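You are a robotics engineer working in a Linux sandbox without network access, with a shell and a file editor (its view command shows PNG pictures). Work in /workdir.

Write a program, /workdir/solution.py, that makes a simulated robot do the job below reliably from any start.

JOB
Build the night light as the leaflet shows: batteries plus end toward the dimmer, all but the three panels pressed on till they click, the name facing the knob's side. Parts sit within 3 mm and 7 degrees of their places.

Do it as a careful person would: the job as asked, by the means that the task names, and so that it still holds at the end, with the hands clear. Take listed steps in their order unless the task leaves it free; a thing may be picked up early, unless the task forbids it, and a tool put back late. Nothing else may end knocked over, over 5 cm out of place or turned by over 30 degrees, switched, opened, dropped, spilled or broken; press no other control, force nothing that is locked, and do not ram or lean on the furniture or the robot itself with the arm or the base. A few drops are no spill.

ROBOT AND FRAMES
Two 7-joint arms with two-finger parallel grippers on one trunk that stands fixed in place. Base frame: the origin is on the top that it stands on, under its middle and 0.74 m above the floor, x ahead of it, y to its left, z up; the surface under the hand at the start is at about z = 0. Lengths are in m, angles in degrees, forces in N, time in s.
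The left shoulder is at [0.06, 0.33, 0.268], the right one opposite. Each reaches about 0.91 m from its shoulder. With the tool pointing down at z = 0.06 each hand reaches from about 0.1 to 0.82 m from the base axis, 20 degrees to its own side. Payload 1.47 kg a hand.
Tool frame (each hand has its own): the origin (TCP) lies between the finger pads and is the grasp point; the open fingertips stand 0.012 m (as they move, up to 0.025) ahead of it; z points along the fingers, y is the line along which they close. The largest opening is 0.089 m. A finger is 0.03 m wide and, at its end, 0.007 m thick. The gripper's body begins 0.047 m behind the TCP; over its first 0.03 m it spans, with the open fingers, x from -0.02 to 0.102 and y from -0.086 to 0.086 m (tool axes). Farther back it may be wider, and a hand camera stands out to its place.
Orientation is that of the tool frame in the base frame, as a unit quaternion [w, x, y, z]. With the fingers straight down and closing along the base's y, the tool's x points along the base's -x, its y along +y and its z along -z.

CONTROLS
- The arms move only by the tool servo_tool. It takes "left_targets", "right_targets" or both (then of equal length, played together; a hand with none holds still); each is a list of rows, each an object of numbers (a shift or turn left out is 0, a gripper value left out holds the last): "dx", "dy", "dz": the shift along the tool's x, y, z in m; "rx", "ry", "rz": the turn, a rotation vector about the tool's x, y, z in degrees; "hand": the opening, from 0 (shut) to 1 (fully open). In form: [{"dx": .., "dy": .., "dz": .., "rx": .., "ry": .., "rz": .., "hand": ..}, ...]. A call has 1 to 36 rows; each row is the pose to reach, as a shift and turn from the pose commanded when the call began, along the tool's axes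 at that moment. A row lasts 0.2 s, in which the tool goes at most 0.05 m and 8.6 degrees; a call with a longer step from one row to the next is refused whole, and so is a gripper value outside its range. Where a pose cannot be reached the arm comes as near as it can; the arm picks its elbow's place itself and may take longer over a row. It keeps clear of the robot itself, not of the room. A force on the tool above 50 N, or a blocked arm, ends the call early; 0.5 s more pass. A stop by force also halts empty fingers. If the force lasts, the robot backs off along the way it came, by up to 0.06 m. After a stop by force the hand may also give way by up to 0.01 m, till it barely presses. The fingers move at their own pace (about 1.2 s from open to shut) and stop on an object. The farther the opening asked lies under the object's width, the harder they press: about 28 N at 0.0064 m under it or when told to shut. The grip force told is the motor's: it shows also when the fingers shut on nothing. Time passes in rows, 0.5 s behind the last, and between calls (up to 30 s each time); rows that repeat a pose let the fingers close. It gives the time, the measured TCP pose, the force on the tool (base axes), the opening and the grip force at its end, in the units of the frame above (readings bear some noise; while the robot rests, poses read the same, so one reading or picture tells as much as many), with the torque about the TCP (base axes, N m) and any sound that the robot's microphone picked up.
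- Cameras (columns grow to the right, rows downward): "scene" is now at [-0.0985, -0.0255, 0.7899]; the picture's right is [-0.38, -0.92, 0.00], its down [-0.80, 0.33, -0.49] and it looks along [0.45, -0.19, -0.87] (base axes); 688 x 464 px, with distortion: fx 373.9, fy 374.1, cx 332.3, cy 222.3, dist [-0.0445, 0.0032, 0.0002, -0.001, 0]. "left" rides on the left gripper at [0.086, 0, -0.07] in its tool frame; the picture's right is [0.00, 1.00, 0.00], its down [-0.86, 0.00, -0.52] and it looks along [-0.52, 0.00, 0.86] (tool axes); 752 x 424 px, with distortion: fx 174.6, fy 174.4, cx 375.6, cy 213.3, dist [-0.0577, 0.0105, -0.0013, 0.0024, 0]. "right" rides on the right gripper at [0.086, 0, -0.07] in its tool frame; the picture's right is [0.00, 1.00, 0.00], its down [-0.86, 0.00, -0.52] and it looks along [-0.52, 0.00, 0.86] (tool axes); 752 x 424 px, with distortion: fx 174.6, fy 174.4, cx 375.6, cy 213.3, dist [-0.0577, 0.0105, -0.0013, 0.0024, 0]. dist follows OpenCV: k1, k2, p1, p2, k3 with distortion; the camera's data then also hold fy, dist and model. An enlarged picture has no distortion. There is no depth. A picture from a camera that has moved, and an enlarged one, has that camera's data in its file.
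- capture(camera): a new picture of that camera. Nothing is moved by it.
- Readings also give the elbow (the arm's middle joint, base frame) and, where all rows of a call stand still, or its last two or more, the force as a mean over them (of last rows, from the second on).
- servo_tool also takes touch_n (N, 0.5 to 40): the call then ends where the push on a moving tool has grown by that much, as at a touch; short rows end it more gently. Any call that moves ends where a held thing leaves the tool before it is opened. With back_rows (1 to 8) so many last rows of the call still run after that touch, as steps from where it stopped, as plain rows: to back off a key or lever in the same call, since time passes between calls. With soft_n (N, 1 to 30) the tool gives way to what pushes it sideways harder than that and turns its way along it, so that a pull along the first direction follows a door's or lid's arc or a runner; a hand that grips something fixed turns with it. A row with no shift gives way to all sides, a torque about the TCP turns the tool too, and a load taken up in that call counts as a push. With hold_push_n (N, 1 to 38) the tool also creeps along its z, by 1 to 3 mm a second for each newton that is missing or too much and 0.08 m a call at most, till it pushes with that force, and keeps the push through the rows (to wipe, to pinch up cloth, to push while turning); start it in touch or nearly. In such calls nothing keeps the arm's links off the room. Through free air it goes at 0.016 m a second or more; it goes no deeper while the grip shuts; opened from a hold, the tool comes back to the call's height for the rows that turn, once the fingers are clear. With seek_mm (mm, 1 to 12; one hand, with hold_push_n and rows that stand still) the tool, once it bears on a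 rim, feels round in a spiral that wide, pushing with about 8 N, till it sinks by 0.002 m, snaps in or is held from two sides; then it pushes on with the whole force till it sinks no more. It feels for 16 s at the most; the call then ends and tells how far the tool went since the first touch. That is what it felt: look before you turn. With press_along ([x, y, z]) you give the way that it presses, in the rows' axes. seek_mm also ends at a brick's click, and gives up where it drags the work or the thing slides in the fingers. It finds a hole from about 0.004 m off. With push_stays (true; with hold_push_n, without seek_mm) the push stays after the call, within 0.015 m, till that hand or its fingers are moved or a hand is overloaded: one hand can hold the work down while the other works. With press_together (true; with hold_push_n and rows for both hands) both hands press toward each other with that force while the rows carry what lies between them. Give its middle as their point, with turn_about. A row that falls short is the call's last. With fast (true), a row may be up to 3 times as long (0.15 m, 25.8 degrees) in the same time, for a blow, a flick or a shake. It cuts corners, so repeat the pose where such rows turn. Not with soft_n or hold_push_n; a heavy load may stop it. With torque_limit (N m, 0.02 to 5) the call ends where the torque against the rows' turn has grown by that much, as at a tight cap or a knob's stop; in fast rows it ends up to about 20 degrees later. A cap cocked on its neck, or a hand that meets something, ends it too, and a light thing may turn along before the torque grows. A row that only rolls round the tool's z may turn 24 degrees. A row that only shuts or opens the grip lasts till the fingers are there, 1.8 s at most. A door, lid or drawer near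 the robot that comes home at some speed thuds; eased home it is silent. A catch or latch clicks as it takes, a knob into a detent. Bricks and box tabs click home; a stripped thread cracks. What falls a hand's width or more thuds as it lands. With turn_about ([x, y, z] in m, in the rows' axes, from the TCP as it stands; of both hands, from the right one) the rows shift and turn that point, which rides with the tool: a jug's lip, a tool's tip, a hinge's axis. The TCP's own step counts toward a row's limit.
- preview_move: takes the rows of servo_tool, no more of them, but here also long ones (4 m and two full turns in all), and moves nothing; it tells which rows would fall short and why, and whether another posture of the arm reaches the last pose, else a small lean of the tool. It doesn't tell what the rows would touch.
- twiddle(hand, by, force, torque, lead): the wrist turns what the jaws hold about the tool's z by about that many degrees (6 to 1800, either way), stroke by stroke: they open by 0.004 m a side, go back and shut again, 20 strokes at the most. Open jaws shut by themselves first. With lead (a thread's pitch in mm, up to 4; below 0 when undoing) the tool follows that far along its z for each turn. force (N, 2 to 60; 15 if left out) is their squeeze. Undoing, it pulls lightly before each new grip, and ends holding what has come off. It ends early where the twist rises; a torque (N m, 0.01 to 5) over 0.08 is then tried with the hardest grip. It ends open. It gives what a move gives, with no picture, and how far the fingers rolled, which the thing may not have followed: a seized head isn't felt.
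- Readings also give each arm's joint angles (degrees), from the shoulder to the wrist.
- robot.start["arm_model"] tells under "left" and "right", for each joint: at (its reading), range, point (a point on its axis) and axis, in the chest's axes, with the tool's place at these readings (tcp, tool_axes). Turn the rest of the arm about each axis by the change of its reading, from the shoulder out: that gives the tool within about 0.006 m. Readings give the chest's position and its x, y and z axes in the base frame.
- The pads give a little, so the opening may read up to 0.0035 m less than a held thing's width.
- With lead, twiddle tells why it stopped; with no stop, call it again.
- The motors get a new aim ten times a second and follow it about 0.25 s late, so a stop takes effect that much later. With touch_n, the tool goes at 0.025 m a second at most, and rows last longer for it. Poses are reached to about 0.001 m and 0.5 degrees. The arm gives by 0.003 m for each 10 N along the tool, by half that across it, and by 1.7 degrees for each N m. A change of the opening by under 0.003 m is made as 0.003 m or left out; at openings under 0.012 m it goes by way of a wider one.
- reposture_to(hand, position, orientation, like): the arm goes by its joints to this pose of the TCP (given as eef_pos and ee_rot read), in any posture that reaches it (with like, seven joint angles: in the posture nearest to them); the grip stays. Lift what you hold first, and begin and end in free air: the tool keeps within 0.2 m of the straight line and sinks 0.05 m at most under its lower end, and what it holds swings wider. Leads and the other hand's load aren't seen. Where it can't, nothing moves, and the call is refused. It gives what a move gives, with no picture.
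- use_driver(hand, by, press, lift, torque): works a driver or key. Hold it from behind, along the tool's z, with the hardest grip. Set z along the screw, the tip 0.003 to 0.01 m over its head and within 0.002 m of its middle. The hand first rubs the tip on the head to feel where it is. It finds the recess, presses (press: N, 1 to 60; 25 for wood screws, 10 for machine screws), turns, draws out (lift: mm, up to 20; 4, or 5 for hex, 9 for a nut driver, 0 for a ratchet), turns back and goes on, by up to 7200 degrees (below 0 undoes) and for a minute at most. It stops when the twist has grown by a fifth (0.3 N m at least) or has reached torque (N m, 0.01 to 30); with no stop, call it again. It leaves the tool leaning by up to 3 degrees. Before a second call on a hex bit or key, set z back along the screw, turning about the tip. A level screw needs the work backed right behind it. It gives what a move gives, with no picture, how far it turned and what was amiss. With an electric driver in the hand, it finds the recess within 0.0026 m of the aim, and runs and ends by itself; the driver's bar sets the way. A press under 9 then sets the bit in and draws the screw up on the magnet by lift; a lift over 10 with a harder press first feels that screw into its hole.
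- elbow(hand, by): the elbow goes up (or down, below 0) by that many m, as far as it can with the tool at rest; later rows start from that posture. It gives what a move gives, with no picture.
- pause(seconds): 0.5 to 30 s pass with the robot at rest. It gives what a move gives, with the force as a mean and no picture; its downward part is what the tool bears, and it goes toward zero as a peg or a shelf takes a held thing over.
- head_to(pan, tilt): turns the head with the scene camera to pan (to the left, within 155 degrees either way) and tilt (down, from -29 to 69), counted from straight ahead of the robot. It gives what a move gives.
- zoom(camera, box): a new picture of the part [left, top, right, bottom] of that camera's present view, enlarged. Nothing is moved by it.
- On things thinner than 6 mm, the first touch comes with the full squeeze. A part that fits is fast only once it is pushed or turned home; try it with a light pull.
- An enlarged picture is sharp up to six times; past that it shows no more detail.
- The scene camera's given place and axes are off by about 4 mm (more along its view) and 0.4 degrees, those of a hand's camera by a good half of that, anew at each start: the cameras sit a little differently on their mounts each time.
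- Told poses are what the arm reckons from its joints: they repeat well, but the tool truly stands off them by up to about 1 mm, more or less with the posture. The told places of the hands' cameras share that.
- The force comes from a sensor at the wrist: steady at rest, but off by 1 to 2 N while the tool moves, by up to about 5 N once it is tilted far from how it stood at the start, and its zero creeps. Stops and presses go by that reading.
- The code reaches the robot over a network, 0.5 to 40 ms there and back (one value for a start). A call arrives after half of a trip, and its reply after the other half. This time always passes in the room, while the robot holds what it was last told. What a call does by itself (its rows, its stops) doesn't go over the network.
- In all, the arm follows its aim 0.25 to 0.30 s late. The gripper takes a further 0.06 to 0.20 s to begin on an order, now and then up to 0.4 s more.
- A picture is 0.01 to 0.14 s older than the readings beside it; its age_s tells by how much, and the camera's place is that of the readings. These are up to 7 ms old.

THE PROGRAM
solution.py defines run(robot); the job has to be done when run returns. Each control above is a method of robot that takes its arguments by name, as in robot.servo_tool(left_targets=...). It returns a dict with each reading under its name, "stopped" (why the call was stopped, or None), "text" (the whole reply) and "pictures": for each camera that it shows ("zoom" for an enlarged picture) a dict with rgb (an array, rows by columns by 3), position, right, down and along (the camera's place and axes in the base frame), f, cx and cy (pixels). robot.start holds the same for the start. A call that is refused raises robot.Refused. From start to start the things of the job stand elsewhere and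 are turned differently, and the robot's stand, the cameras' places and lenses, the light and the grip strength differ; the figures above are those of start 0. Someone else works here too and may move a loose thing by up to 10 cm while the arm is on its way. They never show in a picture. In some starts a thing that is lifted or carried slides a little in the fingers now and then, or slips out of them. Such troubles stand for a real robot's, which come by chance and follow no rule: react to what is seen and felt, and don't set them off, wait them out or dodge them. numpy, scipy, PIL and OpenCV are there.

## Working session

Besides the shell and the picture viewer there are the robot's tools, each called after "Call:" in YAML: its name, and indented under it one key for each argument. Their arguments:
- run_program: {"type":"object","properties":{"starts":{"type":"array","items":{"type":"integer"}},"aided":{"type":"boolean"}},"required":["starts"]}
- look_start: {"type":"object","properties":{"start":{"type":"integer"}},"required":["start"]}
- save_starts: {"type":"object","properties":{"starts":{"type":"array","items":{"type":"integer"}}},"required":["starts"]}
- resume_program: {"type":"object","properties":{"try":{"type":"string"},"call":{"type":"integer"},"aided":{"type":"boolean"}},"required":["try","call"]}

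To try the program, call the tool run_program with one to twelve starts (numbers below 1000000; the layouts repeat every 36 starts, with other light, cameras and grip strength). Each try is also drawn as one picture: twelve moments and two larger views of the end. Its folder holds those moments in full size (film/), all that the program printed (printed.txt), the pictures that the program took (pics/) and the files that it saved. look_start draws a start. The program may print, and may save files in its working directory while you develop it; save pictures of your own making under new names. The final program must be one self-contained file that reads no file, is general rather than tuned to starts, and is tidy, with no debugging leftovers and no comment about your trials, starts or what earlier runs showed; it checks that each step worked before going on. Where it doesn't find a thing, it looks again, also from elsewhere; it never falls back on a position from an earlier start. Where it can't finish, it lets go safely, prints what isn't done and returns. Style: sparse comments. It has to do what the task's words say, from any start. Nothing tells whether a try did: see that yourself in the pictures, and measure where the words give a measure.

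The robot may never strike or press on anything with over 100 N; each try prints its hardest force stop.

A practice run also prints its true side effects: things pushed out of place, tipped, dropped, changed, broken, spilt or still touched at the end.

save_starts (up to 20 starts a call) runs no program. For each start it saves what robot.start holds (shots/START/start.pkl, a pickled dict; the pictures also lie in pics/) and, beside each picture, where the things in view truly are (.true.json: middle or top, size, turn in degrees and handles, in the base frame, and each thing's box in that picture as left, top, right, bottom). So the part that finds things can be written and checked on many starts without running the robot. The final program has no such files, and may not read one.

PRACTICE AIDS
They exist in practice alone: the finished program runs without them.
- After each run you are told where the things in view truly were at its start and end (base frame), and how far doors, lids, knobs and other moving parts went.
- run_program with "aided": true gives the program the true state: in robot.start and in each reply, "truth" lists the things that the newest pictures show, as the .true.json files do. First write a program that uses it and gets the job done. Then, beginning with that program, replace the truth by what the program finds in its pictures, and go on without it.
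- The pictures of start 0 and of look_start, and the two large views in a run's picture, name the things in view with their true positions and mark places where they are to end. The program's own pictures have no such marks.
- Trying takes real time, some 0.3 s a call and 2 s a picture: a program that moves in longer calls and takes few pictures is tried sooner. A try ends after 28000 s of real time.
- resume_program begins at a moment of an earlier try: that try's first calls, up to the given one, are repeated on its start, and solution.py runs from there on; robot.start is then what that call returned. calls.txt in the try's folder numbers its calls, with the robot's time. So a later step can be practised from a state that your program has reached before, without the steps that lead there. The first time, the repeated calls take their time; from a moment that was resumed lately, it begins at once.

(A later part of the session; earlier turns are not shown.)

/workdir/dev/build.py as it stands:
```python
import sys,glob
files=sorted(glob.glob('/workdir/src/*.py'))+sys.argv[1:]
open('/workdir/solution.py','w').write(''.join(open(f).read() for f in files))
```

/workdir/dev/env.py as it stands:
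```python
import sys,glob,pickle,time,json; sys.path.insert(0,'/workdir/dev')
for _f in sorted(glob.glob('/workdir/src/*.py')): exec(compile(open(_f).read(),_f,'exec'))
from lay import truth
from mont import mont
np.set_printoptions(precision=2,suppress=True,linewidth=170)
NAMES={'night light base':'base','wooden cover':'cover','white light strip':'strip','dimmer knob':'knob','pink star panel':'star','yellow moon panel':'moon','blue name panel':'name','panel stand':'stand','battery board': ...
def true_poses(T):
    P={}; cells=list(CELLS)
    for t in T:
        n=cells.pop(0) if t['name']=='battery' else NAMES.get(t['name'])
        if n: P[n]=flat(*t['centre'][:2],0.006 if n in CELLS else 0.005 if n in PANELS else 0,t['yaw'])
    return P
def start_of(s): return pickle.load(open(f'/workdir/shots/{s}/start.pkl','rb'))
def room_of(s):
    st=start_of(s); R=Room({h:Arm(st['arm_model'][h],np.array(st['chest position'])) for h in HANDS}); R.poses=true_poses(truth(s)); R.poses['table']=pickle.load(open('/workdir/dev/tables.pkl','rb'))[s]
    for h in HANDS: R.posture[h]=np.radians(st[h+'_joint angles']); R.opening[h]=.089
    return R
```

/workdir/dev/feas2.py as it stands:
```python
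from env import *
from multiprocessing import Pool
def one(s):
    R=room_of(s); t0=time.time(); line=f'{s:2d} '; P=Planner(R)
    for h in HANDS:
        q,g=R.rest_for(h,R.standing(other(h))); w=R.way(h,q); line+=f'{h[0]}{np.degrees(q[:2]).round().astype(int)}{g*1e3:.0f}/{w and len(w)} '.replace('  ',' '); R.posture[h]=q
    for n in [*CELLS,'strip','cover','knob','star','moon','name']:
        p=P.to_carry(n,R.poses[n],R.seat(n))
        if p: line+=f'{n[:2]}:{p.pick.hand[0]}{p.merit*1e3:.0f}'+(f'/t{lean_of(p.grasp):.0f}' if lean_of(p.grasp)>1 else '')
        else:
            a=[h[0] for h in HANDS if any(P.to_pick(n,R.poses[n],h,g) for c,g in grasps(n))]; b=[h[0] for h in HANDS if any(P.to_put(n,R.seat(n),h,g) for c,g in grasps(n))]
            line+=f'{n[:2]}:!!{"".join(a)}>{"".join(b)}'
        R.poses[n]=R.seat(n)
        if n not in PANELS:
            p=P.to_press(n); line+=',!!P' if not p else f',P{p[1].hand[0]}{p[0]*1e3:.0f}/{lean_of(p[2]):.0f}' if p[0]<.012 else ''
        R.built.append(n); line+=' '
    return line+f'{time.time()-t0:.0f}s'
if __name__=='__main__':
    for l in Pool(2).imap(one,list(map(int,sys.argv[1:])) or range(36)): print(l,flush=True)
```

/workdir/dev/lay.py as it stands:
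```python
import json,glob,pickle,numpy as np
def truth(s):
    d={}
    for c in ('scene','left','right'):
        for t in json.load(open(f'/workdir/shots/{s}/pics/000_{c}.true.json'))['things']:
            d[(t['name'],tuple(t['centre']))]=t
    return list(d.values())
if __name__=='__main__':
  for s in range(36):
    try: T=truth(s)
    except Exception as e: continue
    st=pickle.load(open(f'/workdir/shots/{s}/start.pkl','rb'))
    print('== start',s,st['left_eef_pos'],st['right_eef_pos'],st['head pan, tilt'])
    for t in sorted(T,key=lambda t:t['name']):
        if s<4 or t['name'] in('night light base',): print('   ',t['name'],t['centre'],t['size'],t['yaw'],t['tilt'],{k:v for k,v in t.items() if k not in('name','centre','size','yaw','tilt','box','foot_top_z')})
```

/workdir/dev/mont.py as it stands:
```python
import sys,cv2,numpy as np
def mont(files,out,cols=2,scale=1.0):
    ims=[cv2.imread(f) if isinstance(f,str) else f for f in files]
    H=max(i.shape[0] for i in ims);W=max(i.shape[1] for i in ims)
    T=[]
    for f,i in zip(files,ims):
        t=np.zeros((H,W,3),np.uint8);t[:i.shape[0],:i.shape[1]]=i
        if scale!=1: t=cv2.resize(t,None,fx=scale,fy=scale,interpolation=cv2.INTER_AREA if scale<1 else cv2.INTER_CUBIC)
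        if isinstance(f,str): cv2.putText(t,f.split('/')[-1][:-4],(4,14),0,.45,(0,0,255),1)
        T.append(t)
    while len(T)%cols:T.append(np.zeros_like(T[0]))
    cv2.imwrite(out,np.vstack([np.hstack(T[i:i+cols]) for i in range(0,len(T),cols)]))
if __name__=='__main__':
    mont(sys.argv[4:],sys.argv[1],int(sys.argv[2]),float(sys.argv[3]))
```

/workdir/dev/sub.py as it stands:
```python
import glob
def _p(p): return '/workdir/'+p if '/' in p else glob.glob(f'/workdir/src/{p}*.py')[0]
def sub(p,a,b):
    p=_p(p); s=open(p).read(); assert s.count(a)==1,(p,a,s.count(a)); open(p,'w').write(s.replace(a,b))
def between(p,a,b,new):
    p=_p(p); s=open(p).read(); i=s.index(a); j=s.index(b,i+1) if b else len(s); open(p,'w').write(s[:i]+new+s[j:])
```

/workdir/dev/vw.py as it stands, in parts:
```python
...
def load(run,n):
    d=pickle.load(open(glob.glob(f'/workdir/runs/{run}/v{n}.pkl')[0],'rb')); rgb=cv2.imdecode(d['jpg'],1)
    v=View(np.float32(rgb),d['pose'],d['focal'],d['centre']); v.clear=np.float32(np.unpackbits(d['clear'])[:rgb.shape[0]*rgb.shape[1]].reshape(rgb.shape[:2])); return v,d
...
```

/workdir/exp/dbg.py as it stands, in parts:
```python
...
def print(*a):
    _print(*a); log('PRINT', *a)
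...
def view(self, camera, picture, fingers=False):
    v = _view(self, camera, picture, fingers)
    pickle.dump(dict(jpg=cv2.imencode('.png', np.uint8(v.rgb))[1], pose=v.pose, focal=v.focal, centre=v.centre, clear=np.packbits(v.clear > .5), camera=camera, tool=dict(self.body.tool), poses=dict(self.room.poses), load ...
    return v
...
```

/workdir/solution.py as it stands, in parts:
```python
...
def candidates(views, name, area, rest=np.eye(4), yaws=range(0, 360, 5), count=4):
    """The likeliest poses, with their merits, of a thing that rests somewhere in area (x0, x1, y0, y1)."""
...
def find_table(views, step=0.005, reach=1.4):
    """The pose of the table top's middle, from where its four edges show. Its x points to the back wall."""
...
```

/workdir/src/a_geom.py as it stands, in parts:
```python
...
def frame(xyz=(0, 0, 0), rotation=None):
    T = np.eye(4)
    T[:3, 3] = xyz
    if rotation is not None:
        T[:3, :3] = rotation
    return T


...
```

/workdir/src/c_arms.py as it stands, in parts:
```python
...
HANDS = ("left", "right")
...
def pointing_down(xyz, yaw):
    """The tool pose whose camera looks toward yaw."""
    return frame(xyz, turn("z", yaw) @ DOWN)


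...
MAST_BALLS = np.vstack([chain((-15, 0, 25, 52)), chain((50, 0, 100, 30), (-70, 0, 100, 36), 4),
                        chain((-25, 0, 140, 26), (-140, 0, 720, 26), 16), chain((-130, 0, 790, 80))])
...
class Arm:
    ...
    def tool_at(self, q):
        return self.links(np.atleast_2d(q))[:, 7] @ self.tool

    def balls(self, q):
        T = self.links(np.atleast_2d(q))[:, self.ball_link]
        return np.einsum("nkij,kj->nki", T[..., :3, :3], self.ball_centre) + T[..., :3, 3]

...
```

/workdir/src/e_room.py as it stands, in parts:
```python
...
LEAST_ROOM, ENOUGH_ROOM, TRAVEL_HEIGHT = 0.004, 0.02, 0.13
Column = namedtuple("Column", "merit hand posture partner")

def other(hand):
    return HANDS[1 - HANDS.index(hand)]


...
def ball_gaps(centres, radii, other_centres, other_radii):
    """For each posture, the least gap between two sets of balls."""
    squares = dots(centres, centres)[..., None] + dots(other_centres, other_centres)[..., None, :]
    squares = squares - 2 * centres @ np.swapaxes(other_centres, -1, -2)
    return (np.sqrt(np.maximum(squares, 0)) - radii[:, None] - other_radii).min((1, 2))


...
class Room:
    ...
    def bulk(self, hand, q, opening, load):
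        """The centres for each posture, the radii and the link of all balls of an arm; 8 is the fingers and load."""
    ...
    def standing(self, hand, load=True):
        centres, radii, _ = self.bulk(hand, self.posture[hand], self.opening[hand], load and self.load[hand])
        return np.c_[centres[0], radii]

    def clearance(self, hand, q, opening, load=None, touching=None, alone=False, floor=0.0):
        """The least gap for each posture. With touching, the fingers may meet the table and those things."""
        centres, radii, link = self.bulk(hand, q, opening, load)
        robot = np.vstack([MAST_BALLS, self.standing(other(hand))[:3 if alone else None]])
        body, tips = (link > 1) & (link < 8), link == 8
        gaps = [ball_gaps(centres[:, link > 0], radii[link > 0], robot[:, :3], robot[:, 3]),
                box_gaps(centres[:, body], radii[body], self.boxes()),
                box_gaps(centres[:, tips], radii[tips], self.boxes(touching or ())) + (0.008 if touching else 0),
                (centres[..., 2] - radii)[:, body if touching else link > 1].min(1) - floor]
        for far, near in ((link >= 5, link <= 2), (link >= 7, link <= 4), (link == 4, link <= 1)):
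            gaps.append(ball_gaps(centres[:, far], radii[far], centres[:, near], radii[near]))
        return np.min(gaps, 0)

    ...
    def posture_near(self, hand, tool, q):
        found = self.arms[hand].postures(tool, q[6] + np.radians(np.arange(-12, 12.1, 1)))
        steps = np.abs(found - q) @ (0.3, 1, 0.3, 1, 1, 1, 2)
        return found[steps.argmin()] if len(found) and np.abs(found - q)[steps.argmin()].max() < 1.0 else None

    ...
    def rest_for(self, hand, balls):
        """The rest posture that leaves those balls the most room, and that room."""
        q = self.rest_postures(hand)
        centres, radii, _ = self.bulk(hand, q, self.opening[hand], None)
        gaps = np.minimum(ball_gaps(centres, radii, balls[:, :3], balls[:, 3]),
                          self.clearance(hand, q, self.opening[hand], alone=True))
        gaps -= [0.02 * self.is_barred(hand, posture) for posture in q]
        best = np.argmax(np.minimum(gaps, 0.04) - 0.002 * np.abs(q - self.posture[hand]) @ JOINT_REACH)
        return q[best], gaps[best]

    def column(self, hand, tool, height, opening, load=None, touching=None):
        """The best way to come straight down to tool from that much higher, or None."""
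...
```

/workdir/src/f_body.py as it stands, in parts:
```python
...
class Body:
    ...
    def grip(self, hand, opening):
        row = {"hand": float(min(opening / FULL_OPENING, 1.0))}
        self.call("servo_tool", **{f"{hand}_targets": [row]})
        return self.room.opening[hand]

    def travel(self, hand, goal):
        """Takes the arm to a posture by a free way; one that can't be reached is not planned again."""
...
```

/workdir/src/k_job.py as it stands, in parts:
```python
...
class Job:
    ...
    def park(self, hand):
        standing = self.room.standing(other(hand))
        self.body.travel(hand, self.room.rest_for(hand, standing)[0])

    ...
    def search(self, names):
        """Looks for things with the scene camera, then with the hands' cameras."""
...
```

View /workdir/pics/m.png

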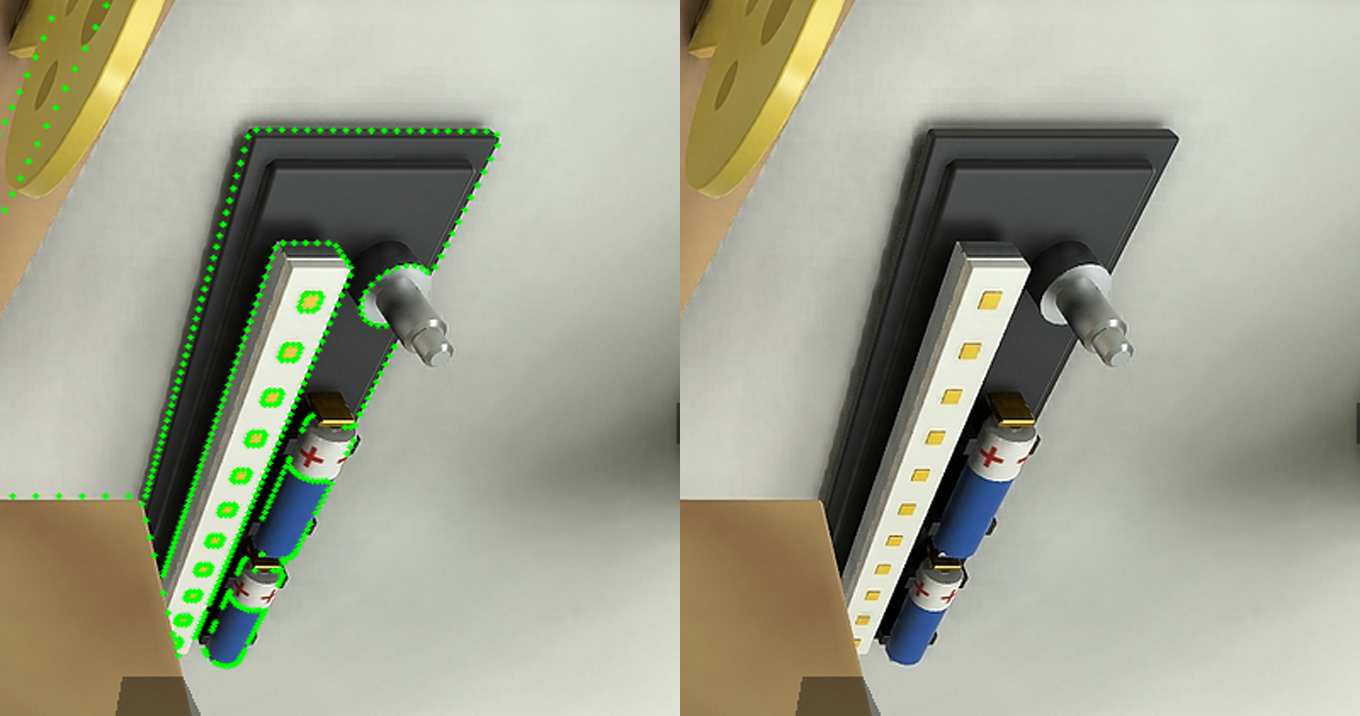

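```bash
cd /workdir/dev; cat > t13.py <<'E'
from env import *
def gaps(R,h,a,b,o):
    R.posture[other(h)]=np.radians(o); q=np.radians(np.linspace(a,b,21))
    c,r,l=R.bulk(h,q,.089,None); S=R.standing(other(h)); lo=R.bulk(other(h),R.posture[other(h)],.089,None)[2]
    D=np.linalg.norm(c[:,:,None]-S[:,:3],axis=-1)-r[:,None]-S[:,3]; i=np.unravel_index(D.argmin(),D.shape)
    M=(np.linalg.norm(c[:,:,None]-MAST_BALLS[:,:3],axis=-1)-r[:,None]-MAST_BALLS[:,3]); j=np.unravel_index(M.argmin(),M.shape)
    print(h,'arms',round(D.min()*1e3),'at',i[0],'links',l[i[1]],lo[i[2]],'| mast',round(M.min()*1e3),j[0],l[j[1]],'| all',round(R.clearance(h,q,.089).min()*1e3),'tools',R.arms[h].tool_at(q[[0,-1]])[:,:3,3].ravel(),R.arms[other(h)].tool_at(np.radians(o))[0,:3,3])
R=room_of(10); R.poses={}
gaps(R,'right',[51,-14,1,50,0,144,16],[90,-8,0,49,0,139,0],[89,10,1,41,0,130,0])
gaps(R,'left',[20,14,26,111,5,67,-137],[73,32,6,88,3,47,-26],[21,-8,0,49,0,139,0])
gaps(R,'left',[35,-1,5,68,0,114,5],[55,10,0,40,0,130,0],[51,-8,3,49,0,139,-1])
E
python3 t13.py; grep -B6 -A3 REFUSED ../runs/019_start5/log.txt | cut -c1-150;  grep -B3 -A2 REFUSED ../runs/019_start10/log.txt | cut -c1-150; python3 vw.py 019_start10 2 .7 59 48
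```

```text
right arms -70 at 20 links 7 6 | mast 69 20 7 | all -70 tools [ 0.18 -0.18  0.64  0.06 -0.08  0.63] [ 0.06 -0.06  0.58]
left arms 9 at 20 links 7 1 | mast 145 20 3 | all 9 tools [ 0.37 -0.03  0.16  0.18 -0.32  0.16] [ 0.3  -0.24  0.63]
left arms -6 at 20 links 7 7 | mast 196 0 2 | all -6 tools [0.37 0.07 0.52 0.28 0.01 0.58] [ 0.21 -0.12  0.63]
[413/59]    rests at 0.4 True
[416/59]   released moon [391.6 -32.2  30.8] 144.5
[418/60]    recognise cover 8 ['0.93/133', '0.82/99'] 
[418/60]   spot cover [347.   15.6   8. ] 144.5 err [ 0.4 -0.5  0. ] 0.5 tilt 0
[419/61]    confirm moon 0.98 63 [-0.06 -0.05 -0.9  -0.24 -0.33  0.52]
[419/61] plan name right 15.5 [  0.     0.   102.65] 0
[423/61] REFUSED reposture_to left [ 55.  10.   0.  40.   0. 130.   0.] {'left': array([ 35.,  -1.,   5.,  68.,   0., 114.,   5.]), 'right': array([ 5
[423/61] PRINT name: reposture_to was refused: it found no way there; nothing moved
[423/61] plan name right 15.5 [  0.     0.   102.65] 0
[430/62]    recognise name 3 ['0.97/112'] 
[226/38] plan cover left 19.2 [ 0.    0.   39.33] 0
[227/38] PRINT cover: the right arm has no free way
[227/38] plan cover left 19.2 [ 0.    0.   39.33] 0
[231/38] REFUSED reposture_to right [ 90.  -8.   0.  49.   0. 139.   0.] {'left': array([ 89.,  10.,   1.,  41.,  -0., 130.,   0.]), 'right': array([ 
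[231/38] PRINT cover: reposture_to was refused: it found no way there; nothing moved
[231/38] plan cover left 19.1 [ 0.    0.   39.33] 0
--
[412/69]    grip 0.0215
[416/70]    load knob 0.95 20 [-0.42 -0.11 -0.35  0.11  0.96 -0.  ]
[416/70]   load knob [368.2 -24.5 131.4] -0.4 err [ 0.3 -0.4 -3.1] -51.4 tilt 0
[417/70] REFUSED reposture_to left [ 73.  32.   6.  88.   3.  47. -26.] {'left': array([  20.,   14.,   26.,  111.,    5.,   67., -137.]), 'right': ar
[417/70] PRINT knob: reposture_to was refused: it found no way there; nothing moved
[417/70] PRINT Stopped: reposture_to was refused: it found no way there; nothing moved.
```

```bash
cd /workdir; cat > exp/prev.py <<'E'


import pickle
def log(*a, level=1): pass
def report(*a): pass
def run(robot):
    job = Job(robot); R, B = job.room, job.body
    views = [job.eyes.view(c, p) for c, p in job.eyes.lens.items()]
    R.poses["table"] = find_table(views)
    R.poses["leaflet"] = candidates(views, "leaflet", (0.25, 0.85, -0.6, 0.6), yaws=range(-150, -25, 2))[0][1]
    for h in HANDS: job.park(h)
    out = []; rng = np.random.default_rng(1); first = True
    for hand in HANDS:
        s = 1 if hand == 'left' else -1
        for k, (xy, yaw, opening) in enumerate([((.3, -.28), 0, .03), ((.3, -.28), 180, .07), ((.3, -.25), 90, .03), ((.3, -.25), 270, .07), ((.28, 0), 0, .03), ((.28, 0), 180, .03), ((.28, 0), 90, .07), ((.28, 0), 270, .03), ((.36, .25), 0, .03), ((.36, .25), 180, .07), ((.36, .25), 90, .03), ((.36, .25), 270, .03)]):
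            tool = pointing_down((xy[0], xy[1] * s, .2), yaw)
            c = R.column(hand, tool, 0, opening)
            if not c: continue
            try:
                job.park(hand) if k == 0 else None
                B.grip(hand, opening); B.travel(other(hand), c.partner); B.travel(hand, c.posture)
            except Trouble as t:
                print('skip', hand, k, t); continue
            target = np.array([0.06, -.33 * s]) if k < 4 else np.array([0.0, 0.0]) if k < 8 else np.array([0.06, .33 * s])
            for z in (0.04, 0.1, 0.17):
                for side in (-.13, -.06, 0, .06, .13):
                    here = B.tool[hand]; a = np.r_[here[:2, 3], z]; b = np.r_[target + (0.02, side), z]
                    pts = [here[:3, 3] * .5 + a * .5] + list(np.linspace(a, b, 35))
                    rows = [dict(zip(('dx', 'dy', 'dz'), map(float, (p - here[:3, 3]) @ here[:3, :3]))) for p in pts]
                    r = robot.preview_move(**{hand + '_targets': rows})
                    if first: print(r); first = False
                    out.append(dict(hand=hand, k=k, here=here, pts=pts, posture=dict(R.posture), opening=dict(R.opening), text=r['text']))
        job.park(hand)
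    pickle.dump(out, open('prev.pkl', 'wb'))
E
python3 dev/build.py exp/prev.py
```

```text
(no output)
```

Call:
run_program:
  starts: [27]
  aided: true

```text
start 27: the program ran to its end; ended at 160 s after 433 calls; force stops 0; side effects: none; picture: runs/020_start27/film.png
truly, at the start (base frame, m): night light base middle [0.247, -0.062, 0.026], turned 77.0 degrees; yellow moon panel middle [0.471, -0.206, 0.046], turned -84.0 degrees; blue name panel middle [0.48, -0.3, 0.06], turned -84.0 degrees; pink star panel middle [0.464, -0.131, 0.046], turned -84.0 degrees; battery middle [0.114, 0.121, 0.013], turned -76.0 degrees; battery middle [0.162, 0.133, 0.013], turned -76.0 degrees; white light strip middle [0.392, 0.267, 0.007], turned 42.0 degrees; wooden cover middle [0.24, -0.252, 0.018], turned -6.0 degrees; dimmer knob middle [0.188, 0.361, 0.009], turned 169.0 degrees; leaflet middle [0.605, 0.138, 0.133], turned -87.0 degrees; panel stand middle [0.473, -0.225, 0.009], turned -84.0 degrees; stock carton middle [0.65, 0.59, 0.04], turned -97.0 degrees
truly, at the end (base frame, m): night light base middle [0.247, -0.062, 0.026], turned 77.0 degrees; yellow moon panel middle [0.471, -0.206, 0.046], turned -84.0 degrees; blue name panel middle [0.48, -0.3, 0.06], turned -84.0 degrees; pink star panel middle [0.464, -0.131, 0.046], turned -84.0 degrees; battery middle [0.114, 0.121, 0.013], turned -76.0 degrees; battery middle [0.162, 0.133, 0.013], turned -76.0 degrees; white light strip middle [0.392, 0.267, 0.007], turned 42.0 degrees; wooden cover middle [0.24, -0.252, 0.018], turned -6.0 degrees; dimmer knob middle [0.188, 0.361, 0.009], turned 169.0 degrees
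{'stopped': None, 'text': "left hand would fall short: row 12, 13, 14, 15, 16, 17, 18, 19, 20, 21, 22, 23, 24, 25, 26, 27, 28, 29, 30, 31, 32, 33, 34, 35, 36 (row 12: the arm would meet the robot's body; short by 0.008 m and 0.0 degrees; no clear posture reaches the last pose from here)", 'left hand would fall short': "row 12, 13, 14, 15, 16, 17, 18, 19, 20, 21, 22, 23, 24, 25, 26, 27, 28, 29, 30, 31, 32, 33, 34, 35, 36 (row 12: the arm would meet the robot's body; short by 0.008 m and 0.0 degrees; no clear posture reaches the last pose from here)", 'truth': [{'name': 'night light base', 'centre': [0.247, -0.062, 0.026], 'size': [0.196, 0.058, 0.052], 'yaw': 77.0, 'tilt': 0, 'foot_top_z': [0.0, 0.052]}, {'name': 'yellow moon panel', 'centre': [0.471, -0.206, 0.046], 'size': [0.046, 0.004, 0.082], 'yaw': -84.0, 'tilt': 0, 'foot_top_z': [0.005, 0.087]}, {'name': 'blue name panel', 'centre': [0.48, -0.3, 0.06], 'size': [0.072, 0.004, 0.11], 'yaw': -84.0, 'tilt': 0, 'foot_top_z': [0.005, 0.115]}, {'name': 'pink star panel', 'centre': [0.464, -0.131, 0.046], 'size': [0.048, 0.004, 0.081], 'yaw': -84.0, 'tilt': 0, 'foot_top_z': [0.005, 0.086]}, {'name': 'battery', 'centre': [0.114, 0.121, 0.013], 'size': [0.049, 0.014, 0.015], 'yaw': -76.0, 'tilt': 9, 'foot_top_z': [0.005, 0.021]}, {'name': 'battery', 'centre': [0.162, 0.133, 0.013], 'size': [0.049, 0.014, 0.015], 'yaw': -76.0, 'tilt': 9, 'foot_top_z': [0.005, 0.021]}, {'name': 'white light strip', 'centre': [0.392, 0.267, 0.007], 'size': [0.156, 0.014, 0.014], 'yaw': 42.0, 'tilt': 0, 'foot_top_z': [0.0, 0.014]}, {'name': 'wooden cover', 'centre': [0.24, -0.252, 0.018], 'size': [0.196, 0.058, 0.036], 'yaw': -6.0, 'tilt': 0, 'foot_top_z': [0.0, 0.036]}, {'name': 'dimmer knob', 'centre': [0.188, 0.361, 0.009], 'size': [0.022, 0.022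, 0.017], 'yaw': 169.0, 'tilt': 0, 'foot_top_z': [0.0, 0.017]}, {'name': 'panel stand', 'centre': [0.473, -0.225, 0.009], 'size': [0.26, 0.05, 0.017], 'yaw': -84.0, 'tilt': 0, 'foot_top_z': [0.0, 0.017]}], 'pictures': {}}
```

```bash
cd /workdir/dev; cat > t14.py <<'E'
from env import *
import re,collections
O=pickle.load(open('/workdir/runs/020_start27/prev.pkl','rb')); R=room_of(27); R.poses={}
print(collections.Counter(re.sub(r'.*\(row \d+: ([^;]*);.*',r'\1',o['text'])[:60] for o in O))
D=[]
for o in O:
    m=re.search(r'\(row (\d+): ([^;]*); short by ([\d.]+)',o['text']); h=o['hand']; R.posture=dict(o['posture']); R.opening=o['opening']
    n=int(m[1]) if m else 37; q=R.posture[h]; Q=[]
    for p in o['pts'][:n]:
        q=R.posture_near(h,frame(p,o['here'][:3,:3]),q)
        if q is None: break
        Q.append(q)
    if len(Q)<n or not m or 'body' not in m[2] and 'itself' not in m[2] and 'arm' not in m[2]: continue
    def G(q):
        c,r,l=R.bulk(h,q,R.opening[h],None); c=c[0]; S=R.standing(other(h)); lo=R.bulk(other(h),R.posture[other(h)],.089,None)[2]
        B=np.vstack([MAST_BALLS,S,np.c_[c,r]]); names=np.array(['M%d'%min(i,5) for i in range(len(MAST_BALLS))]+['O%d'%k for k in lo]+['S%d'%k for k in l])
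        M=np.linalg.norm(c[:,None]-B[:,:3],axis=-1)-r[:,None]-B[:,3]; M[l==0]=1
        own=M[:,-len(l):]; own[~(((l>=5)[:,None]&(l<=2))|((l>=7)[:,None]&(l<=4))|((l==4)[:,None]&(l<=1)))]=1
        i,j=np.unravel_index(M.argmin(),M.shape); k=i-len(R.arms[h].ball_link)
        return round(M.min()*1e3),(f'L{l[i]}' if k<0 else 'cam' if k<4 else 'back' if k==4 else 'body' if k<7 else 'fing' if l[i]==8 else 'side'),names[j]
    if n<2: continue
    a,b=G(Q[-2]),G(Q[-1]); D.append((b[1],b[2],a[0],b[0],m[2][:30],o['k']))
g=collections.defaultdict(list)
for d in D: g[d[0],d[1],d[4]].append((d[2],d[3]))
for k in sorted(g): print(k,len(g[k]),'last ok min',sorted(x[0] for x in g[k])[:3],'first bad',sorted(x[1] for x in g[k])[::max(1,len(g[k])//8)],max(x[1] for x in g[k]))
E
python3 t14.py
```

```text
Counter({"the arm would meet the robot's body": 152, 'every row is in reach': 77, 'the arm would meet the other arm': 62, 'joint 2, 4 at its end (1 is at the shoulder)': 52, 'joint 4 at its end (1 is at the shoulder)': 9, 'the arm is stretched': 4, 'joint 2, 4, 7 at its end (1 is at the shoulder)': 2, 'joint 4, 7 at its end (1 is at the shoulder)': 2})
('L6', np.str_('O1'), 'the arm would meet the other a') 2 last ok min [9, 11] first bad [2, 6] 6
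('L6', np.str_('O2'), 'the arm would meet the other a') 3 last ok min [-6, -5, 2] first bad [-10, -10, -3] -3
('L6', np.str_('O2'), "the arm would meet the robot's") 7 last ok min [7, 9, 17] first bad [2, 4, 11, 13, 13, 13, 16] 16
('L6', np.str_('S1'), "the arm would meet the robot's") 4 last ok min [4, 5, 17] first bad [-1, 0, 11, 12] 12
('L6', np.str_('S2'), "the arm would meet the robot's") 2 last ok min [10, 12] first bad [4, 6] 6
('back', np.str_('M1'), "the arm would meet the robot's") 1 last ok min [-9] first bad [-11] -11
('back', np.str_('M5'), "the arm would meet the robot's") 2 last ok min [-10, -10] first bad [-17, -16] -16
('back', np.str_('O0'), "the arm would meet the robot's") 5 last ok min [8, 8, 9] first bad [2, 2, 4, 5, 5] 5
('back', np.str_('O1'), 'the arm would meet the other a') 9 last ok min [-5, -2, 0] first bad [-12, -9, -6, -6, -4, -3, 8, 8, 10] 10
('back', np.str_('O1'), "the arm would meet the robot's") 1 last ok min [19] first bad [13] 13
('back', np.str_('O2'), 'the arm would meet the other a') 5 last ok min [-14, -4, -3] first bad [-18, -9, -8, -8, 8] 8
('back', np.str_('S1'), "the arm would meet the robot's") 6 last ok min [-29, -27, -22] first bad [-29, -29, -23, -22, -12, -11] -11
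('back', np.str_('S2'), "the arm would meet the robot's") 6 last ok min [-26, -24, -2] first bad [-26, -25, -9, -8, 3, 4] 4
('body', np.str_('O2'), 'the arm would meet the other a') 3 last ok min [-6, 1, 3] first bad [-11, -4, -1] -1
('body', np.str_('O2'), "the arm would meet the robot's") 3 last ok min [0, 11, 13] first bad [-5, 6, 7] 7
('cam', np.str_('M1'), "the arm would meet the robot's") 2 last ok min [-10, -10] first bad [-14, -14] -14
('cam', np.str_('M2'), "the arm would meet the robot's") 2 last ok min [-32, -31] first bad [-34, -34] -34
('cam', np.str_('M5'), "the arm would meet the robot's") 4 last ok min [1, 2, 3] first bad [-5, -5, -4, -4] -4
('cam', np.str_('O0'), "the arm would meet the robot's") 10 last ok min [15, 15, 18] first bad [9, 10, 13, 13, 14, 14, 14, 15, 16, 20] 20
('cam', np.str_('O1'), 'the arm would meet the other a') 12 last ok min [17, 18, 19] first bad [10, 11, 12, 14, 16, 17, 18, 19, 20, 21, 21, 24] 24
('cam', np.str_('O1'), "the arm would meet the robot's") 1 last ok min [17] first bad [12] 12
('cam', np.str_('O2'), 'the arm would meet the other a') 8 last ok min [11, 13, 16] first bad [5, 8, 9, 10, 15, 16, 22, 23] 23
('cam', np.str_('S1'), "the arm would meet the robot's") 8 last ok min [9, 10, 12] first bad [1, 1, 2, 3, 3, 3, 17, 17] 17
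('cam', np.str_('S2'), "the arm would meet the robot's") 4 last ok min [7, 14, 26] first bad [1, 7, 18, 18] 18
('fing', np.str_('M1'), "the arm would meet the robot's") 6 last ok min [-34, -34, -33] first bad [-34, -34, -27, -27, -18, -18] -18
('side', np.str_('M1'), "the arm would meet the robot's") 16 last ok min [-42, -42, -30] first bad [-37, -35, -31, -31, -30, -30, -25, -10] -10
('side', np.str_('M2'), "the arm would meet the robot's") 3 last ok min [-2, -2, -2] first bad [-3, -3, -3] -3
('side', np.str_('M5'), "the arm would meet the robot's") 4 last ok min [3, 3, 15] first bad [-5, -4, 7, 7] 7
('side', np.str_('O0'), "the arm would meet the robot's") 18 last ok min [15, 15, 17] first bad [10, 13, 14, 17, 18, 20, 22, 27, 29] 32
('side', np.str_('O1'), 'the arm would meet the other a') 8 last ok min [-3, 0, 6] first bad [-10, -7, -2, 1, 7, 10, 12, 14] 14
('side', np.str_('O1'), "the arm would meet the robot's") 11 last ok min [14, 19, 19] first bad [8, 11, 13, 15, 16, 17, 17, 17, 18, 18, 22] 22
('side', np.str_('O2'), 'the arm would meet the other a') 12 last ok min [-8, -2, 1] first bad [-11, -7, -3, -1, 0, 1, 2, 7, 9, 10, 11, 13] 13
('side', np.str_('S1'), "the arm would meet the robot's") 6 last ok min [-17, -8, 15] first bad [-19, -13, 6, 6, 7, 7] 7
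('side', np.str_('S2'), "the arm would meet the robot's") 10 last ok min [-1, 0, 0] first bad [-8, -8, -7, -6, -5, -4, 11, 12, 12, 12] 12
```

```bash
cd /workdir/dev; python3 - <<'E'
from sub import *
sub('e','''Column = namedtuple''','''# The robot itself refuses to come closer than this to its other arm and to the same arm.
ARMS_APART, LINKS_APART = 0.018, 0.01
Column = namedtuple''')
sub('e','''        robot = np.vstack([MAST_BALLS, self.standing(other(hand))[:3 if alone else None]])
''','''        robot = np.vstack([MAST_BALLS, self.standing(other(hand))[:3 if alone else None] + (0, 0, 0, ARMS_APART)])
''')
sub('e','''gaps.append(ball_gaps(centres[:, far], radii[far], centres[:, near], radii[near]))''','''gaps.append(ball_gaps(centres[:, far], radii[far], centres[:, near], radii[near]) - LINKS_APART)''')
sub('e','''gaps = np.minimum(ball_gaps(centres, radii, balls[:, :3], balls[:, 3]),''','''gaps = np.minimum(ball_gaps(centres, radii, balls[:, :3], balls[:, 3] + ARMS_APART),''')
E
OMP_NUM_THREADS=1 timeout 560 python3 feas2.py | sed -E 's/ [lr]\[[^]]*\][0-9]+\/1//g; s/ (fi|se|st|co|kn|mo|na):[lr]1[2-9](\/t15)?//g' | grep ':'
```

```text
 1 co:r2/t30 2s
 2 mo:r10/t15 2s
 3 fi:r4/t24 st:r4/t15 2s
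 7 fi:l5/t12 co:r6/t30 2s
 9 r[90 -8]52/2 co:r11/t15 2s
10 co:!!r>r kn:l9/t30,Pl8/24/t30 8s
12 co:r2/t15 kn:r10/t30,Pr6/24 st:r11/t15 8s
13 kn:r-7/t30 3s
14 se:r10 2s
16 r[90 -8]52/2 co:l8 2s
17 co:r11/t15 2s
19 st:l11 2s
22 r[90 -8]52/2 co:r10/t15 2s
23 st:r4 2s
24 co:r10/t30 2s
30 r[55 -8]42/2 fi:r11/t12 1s
```

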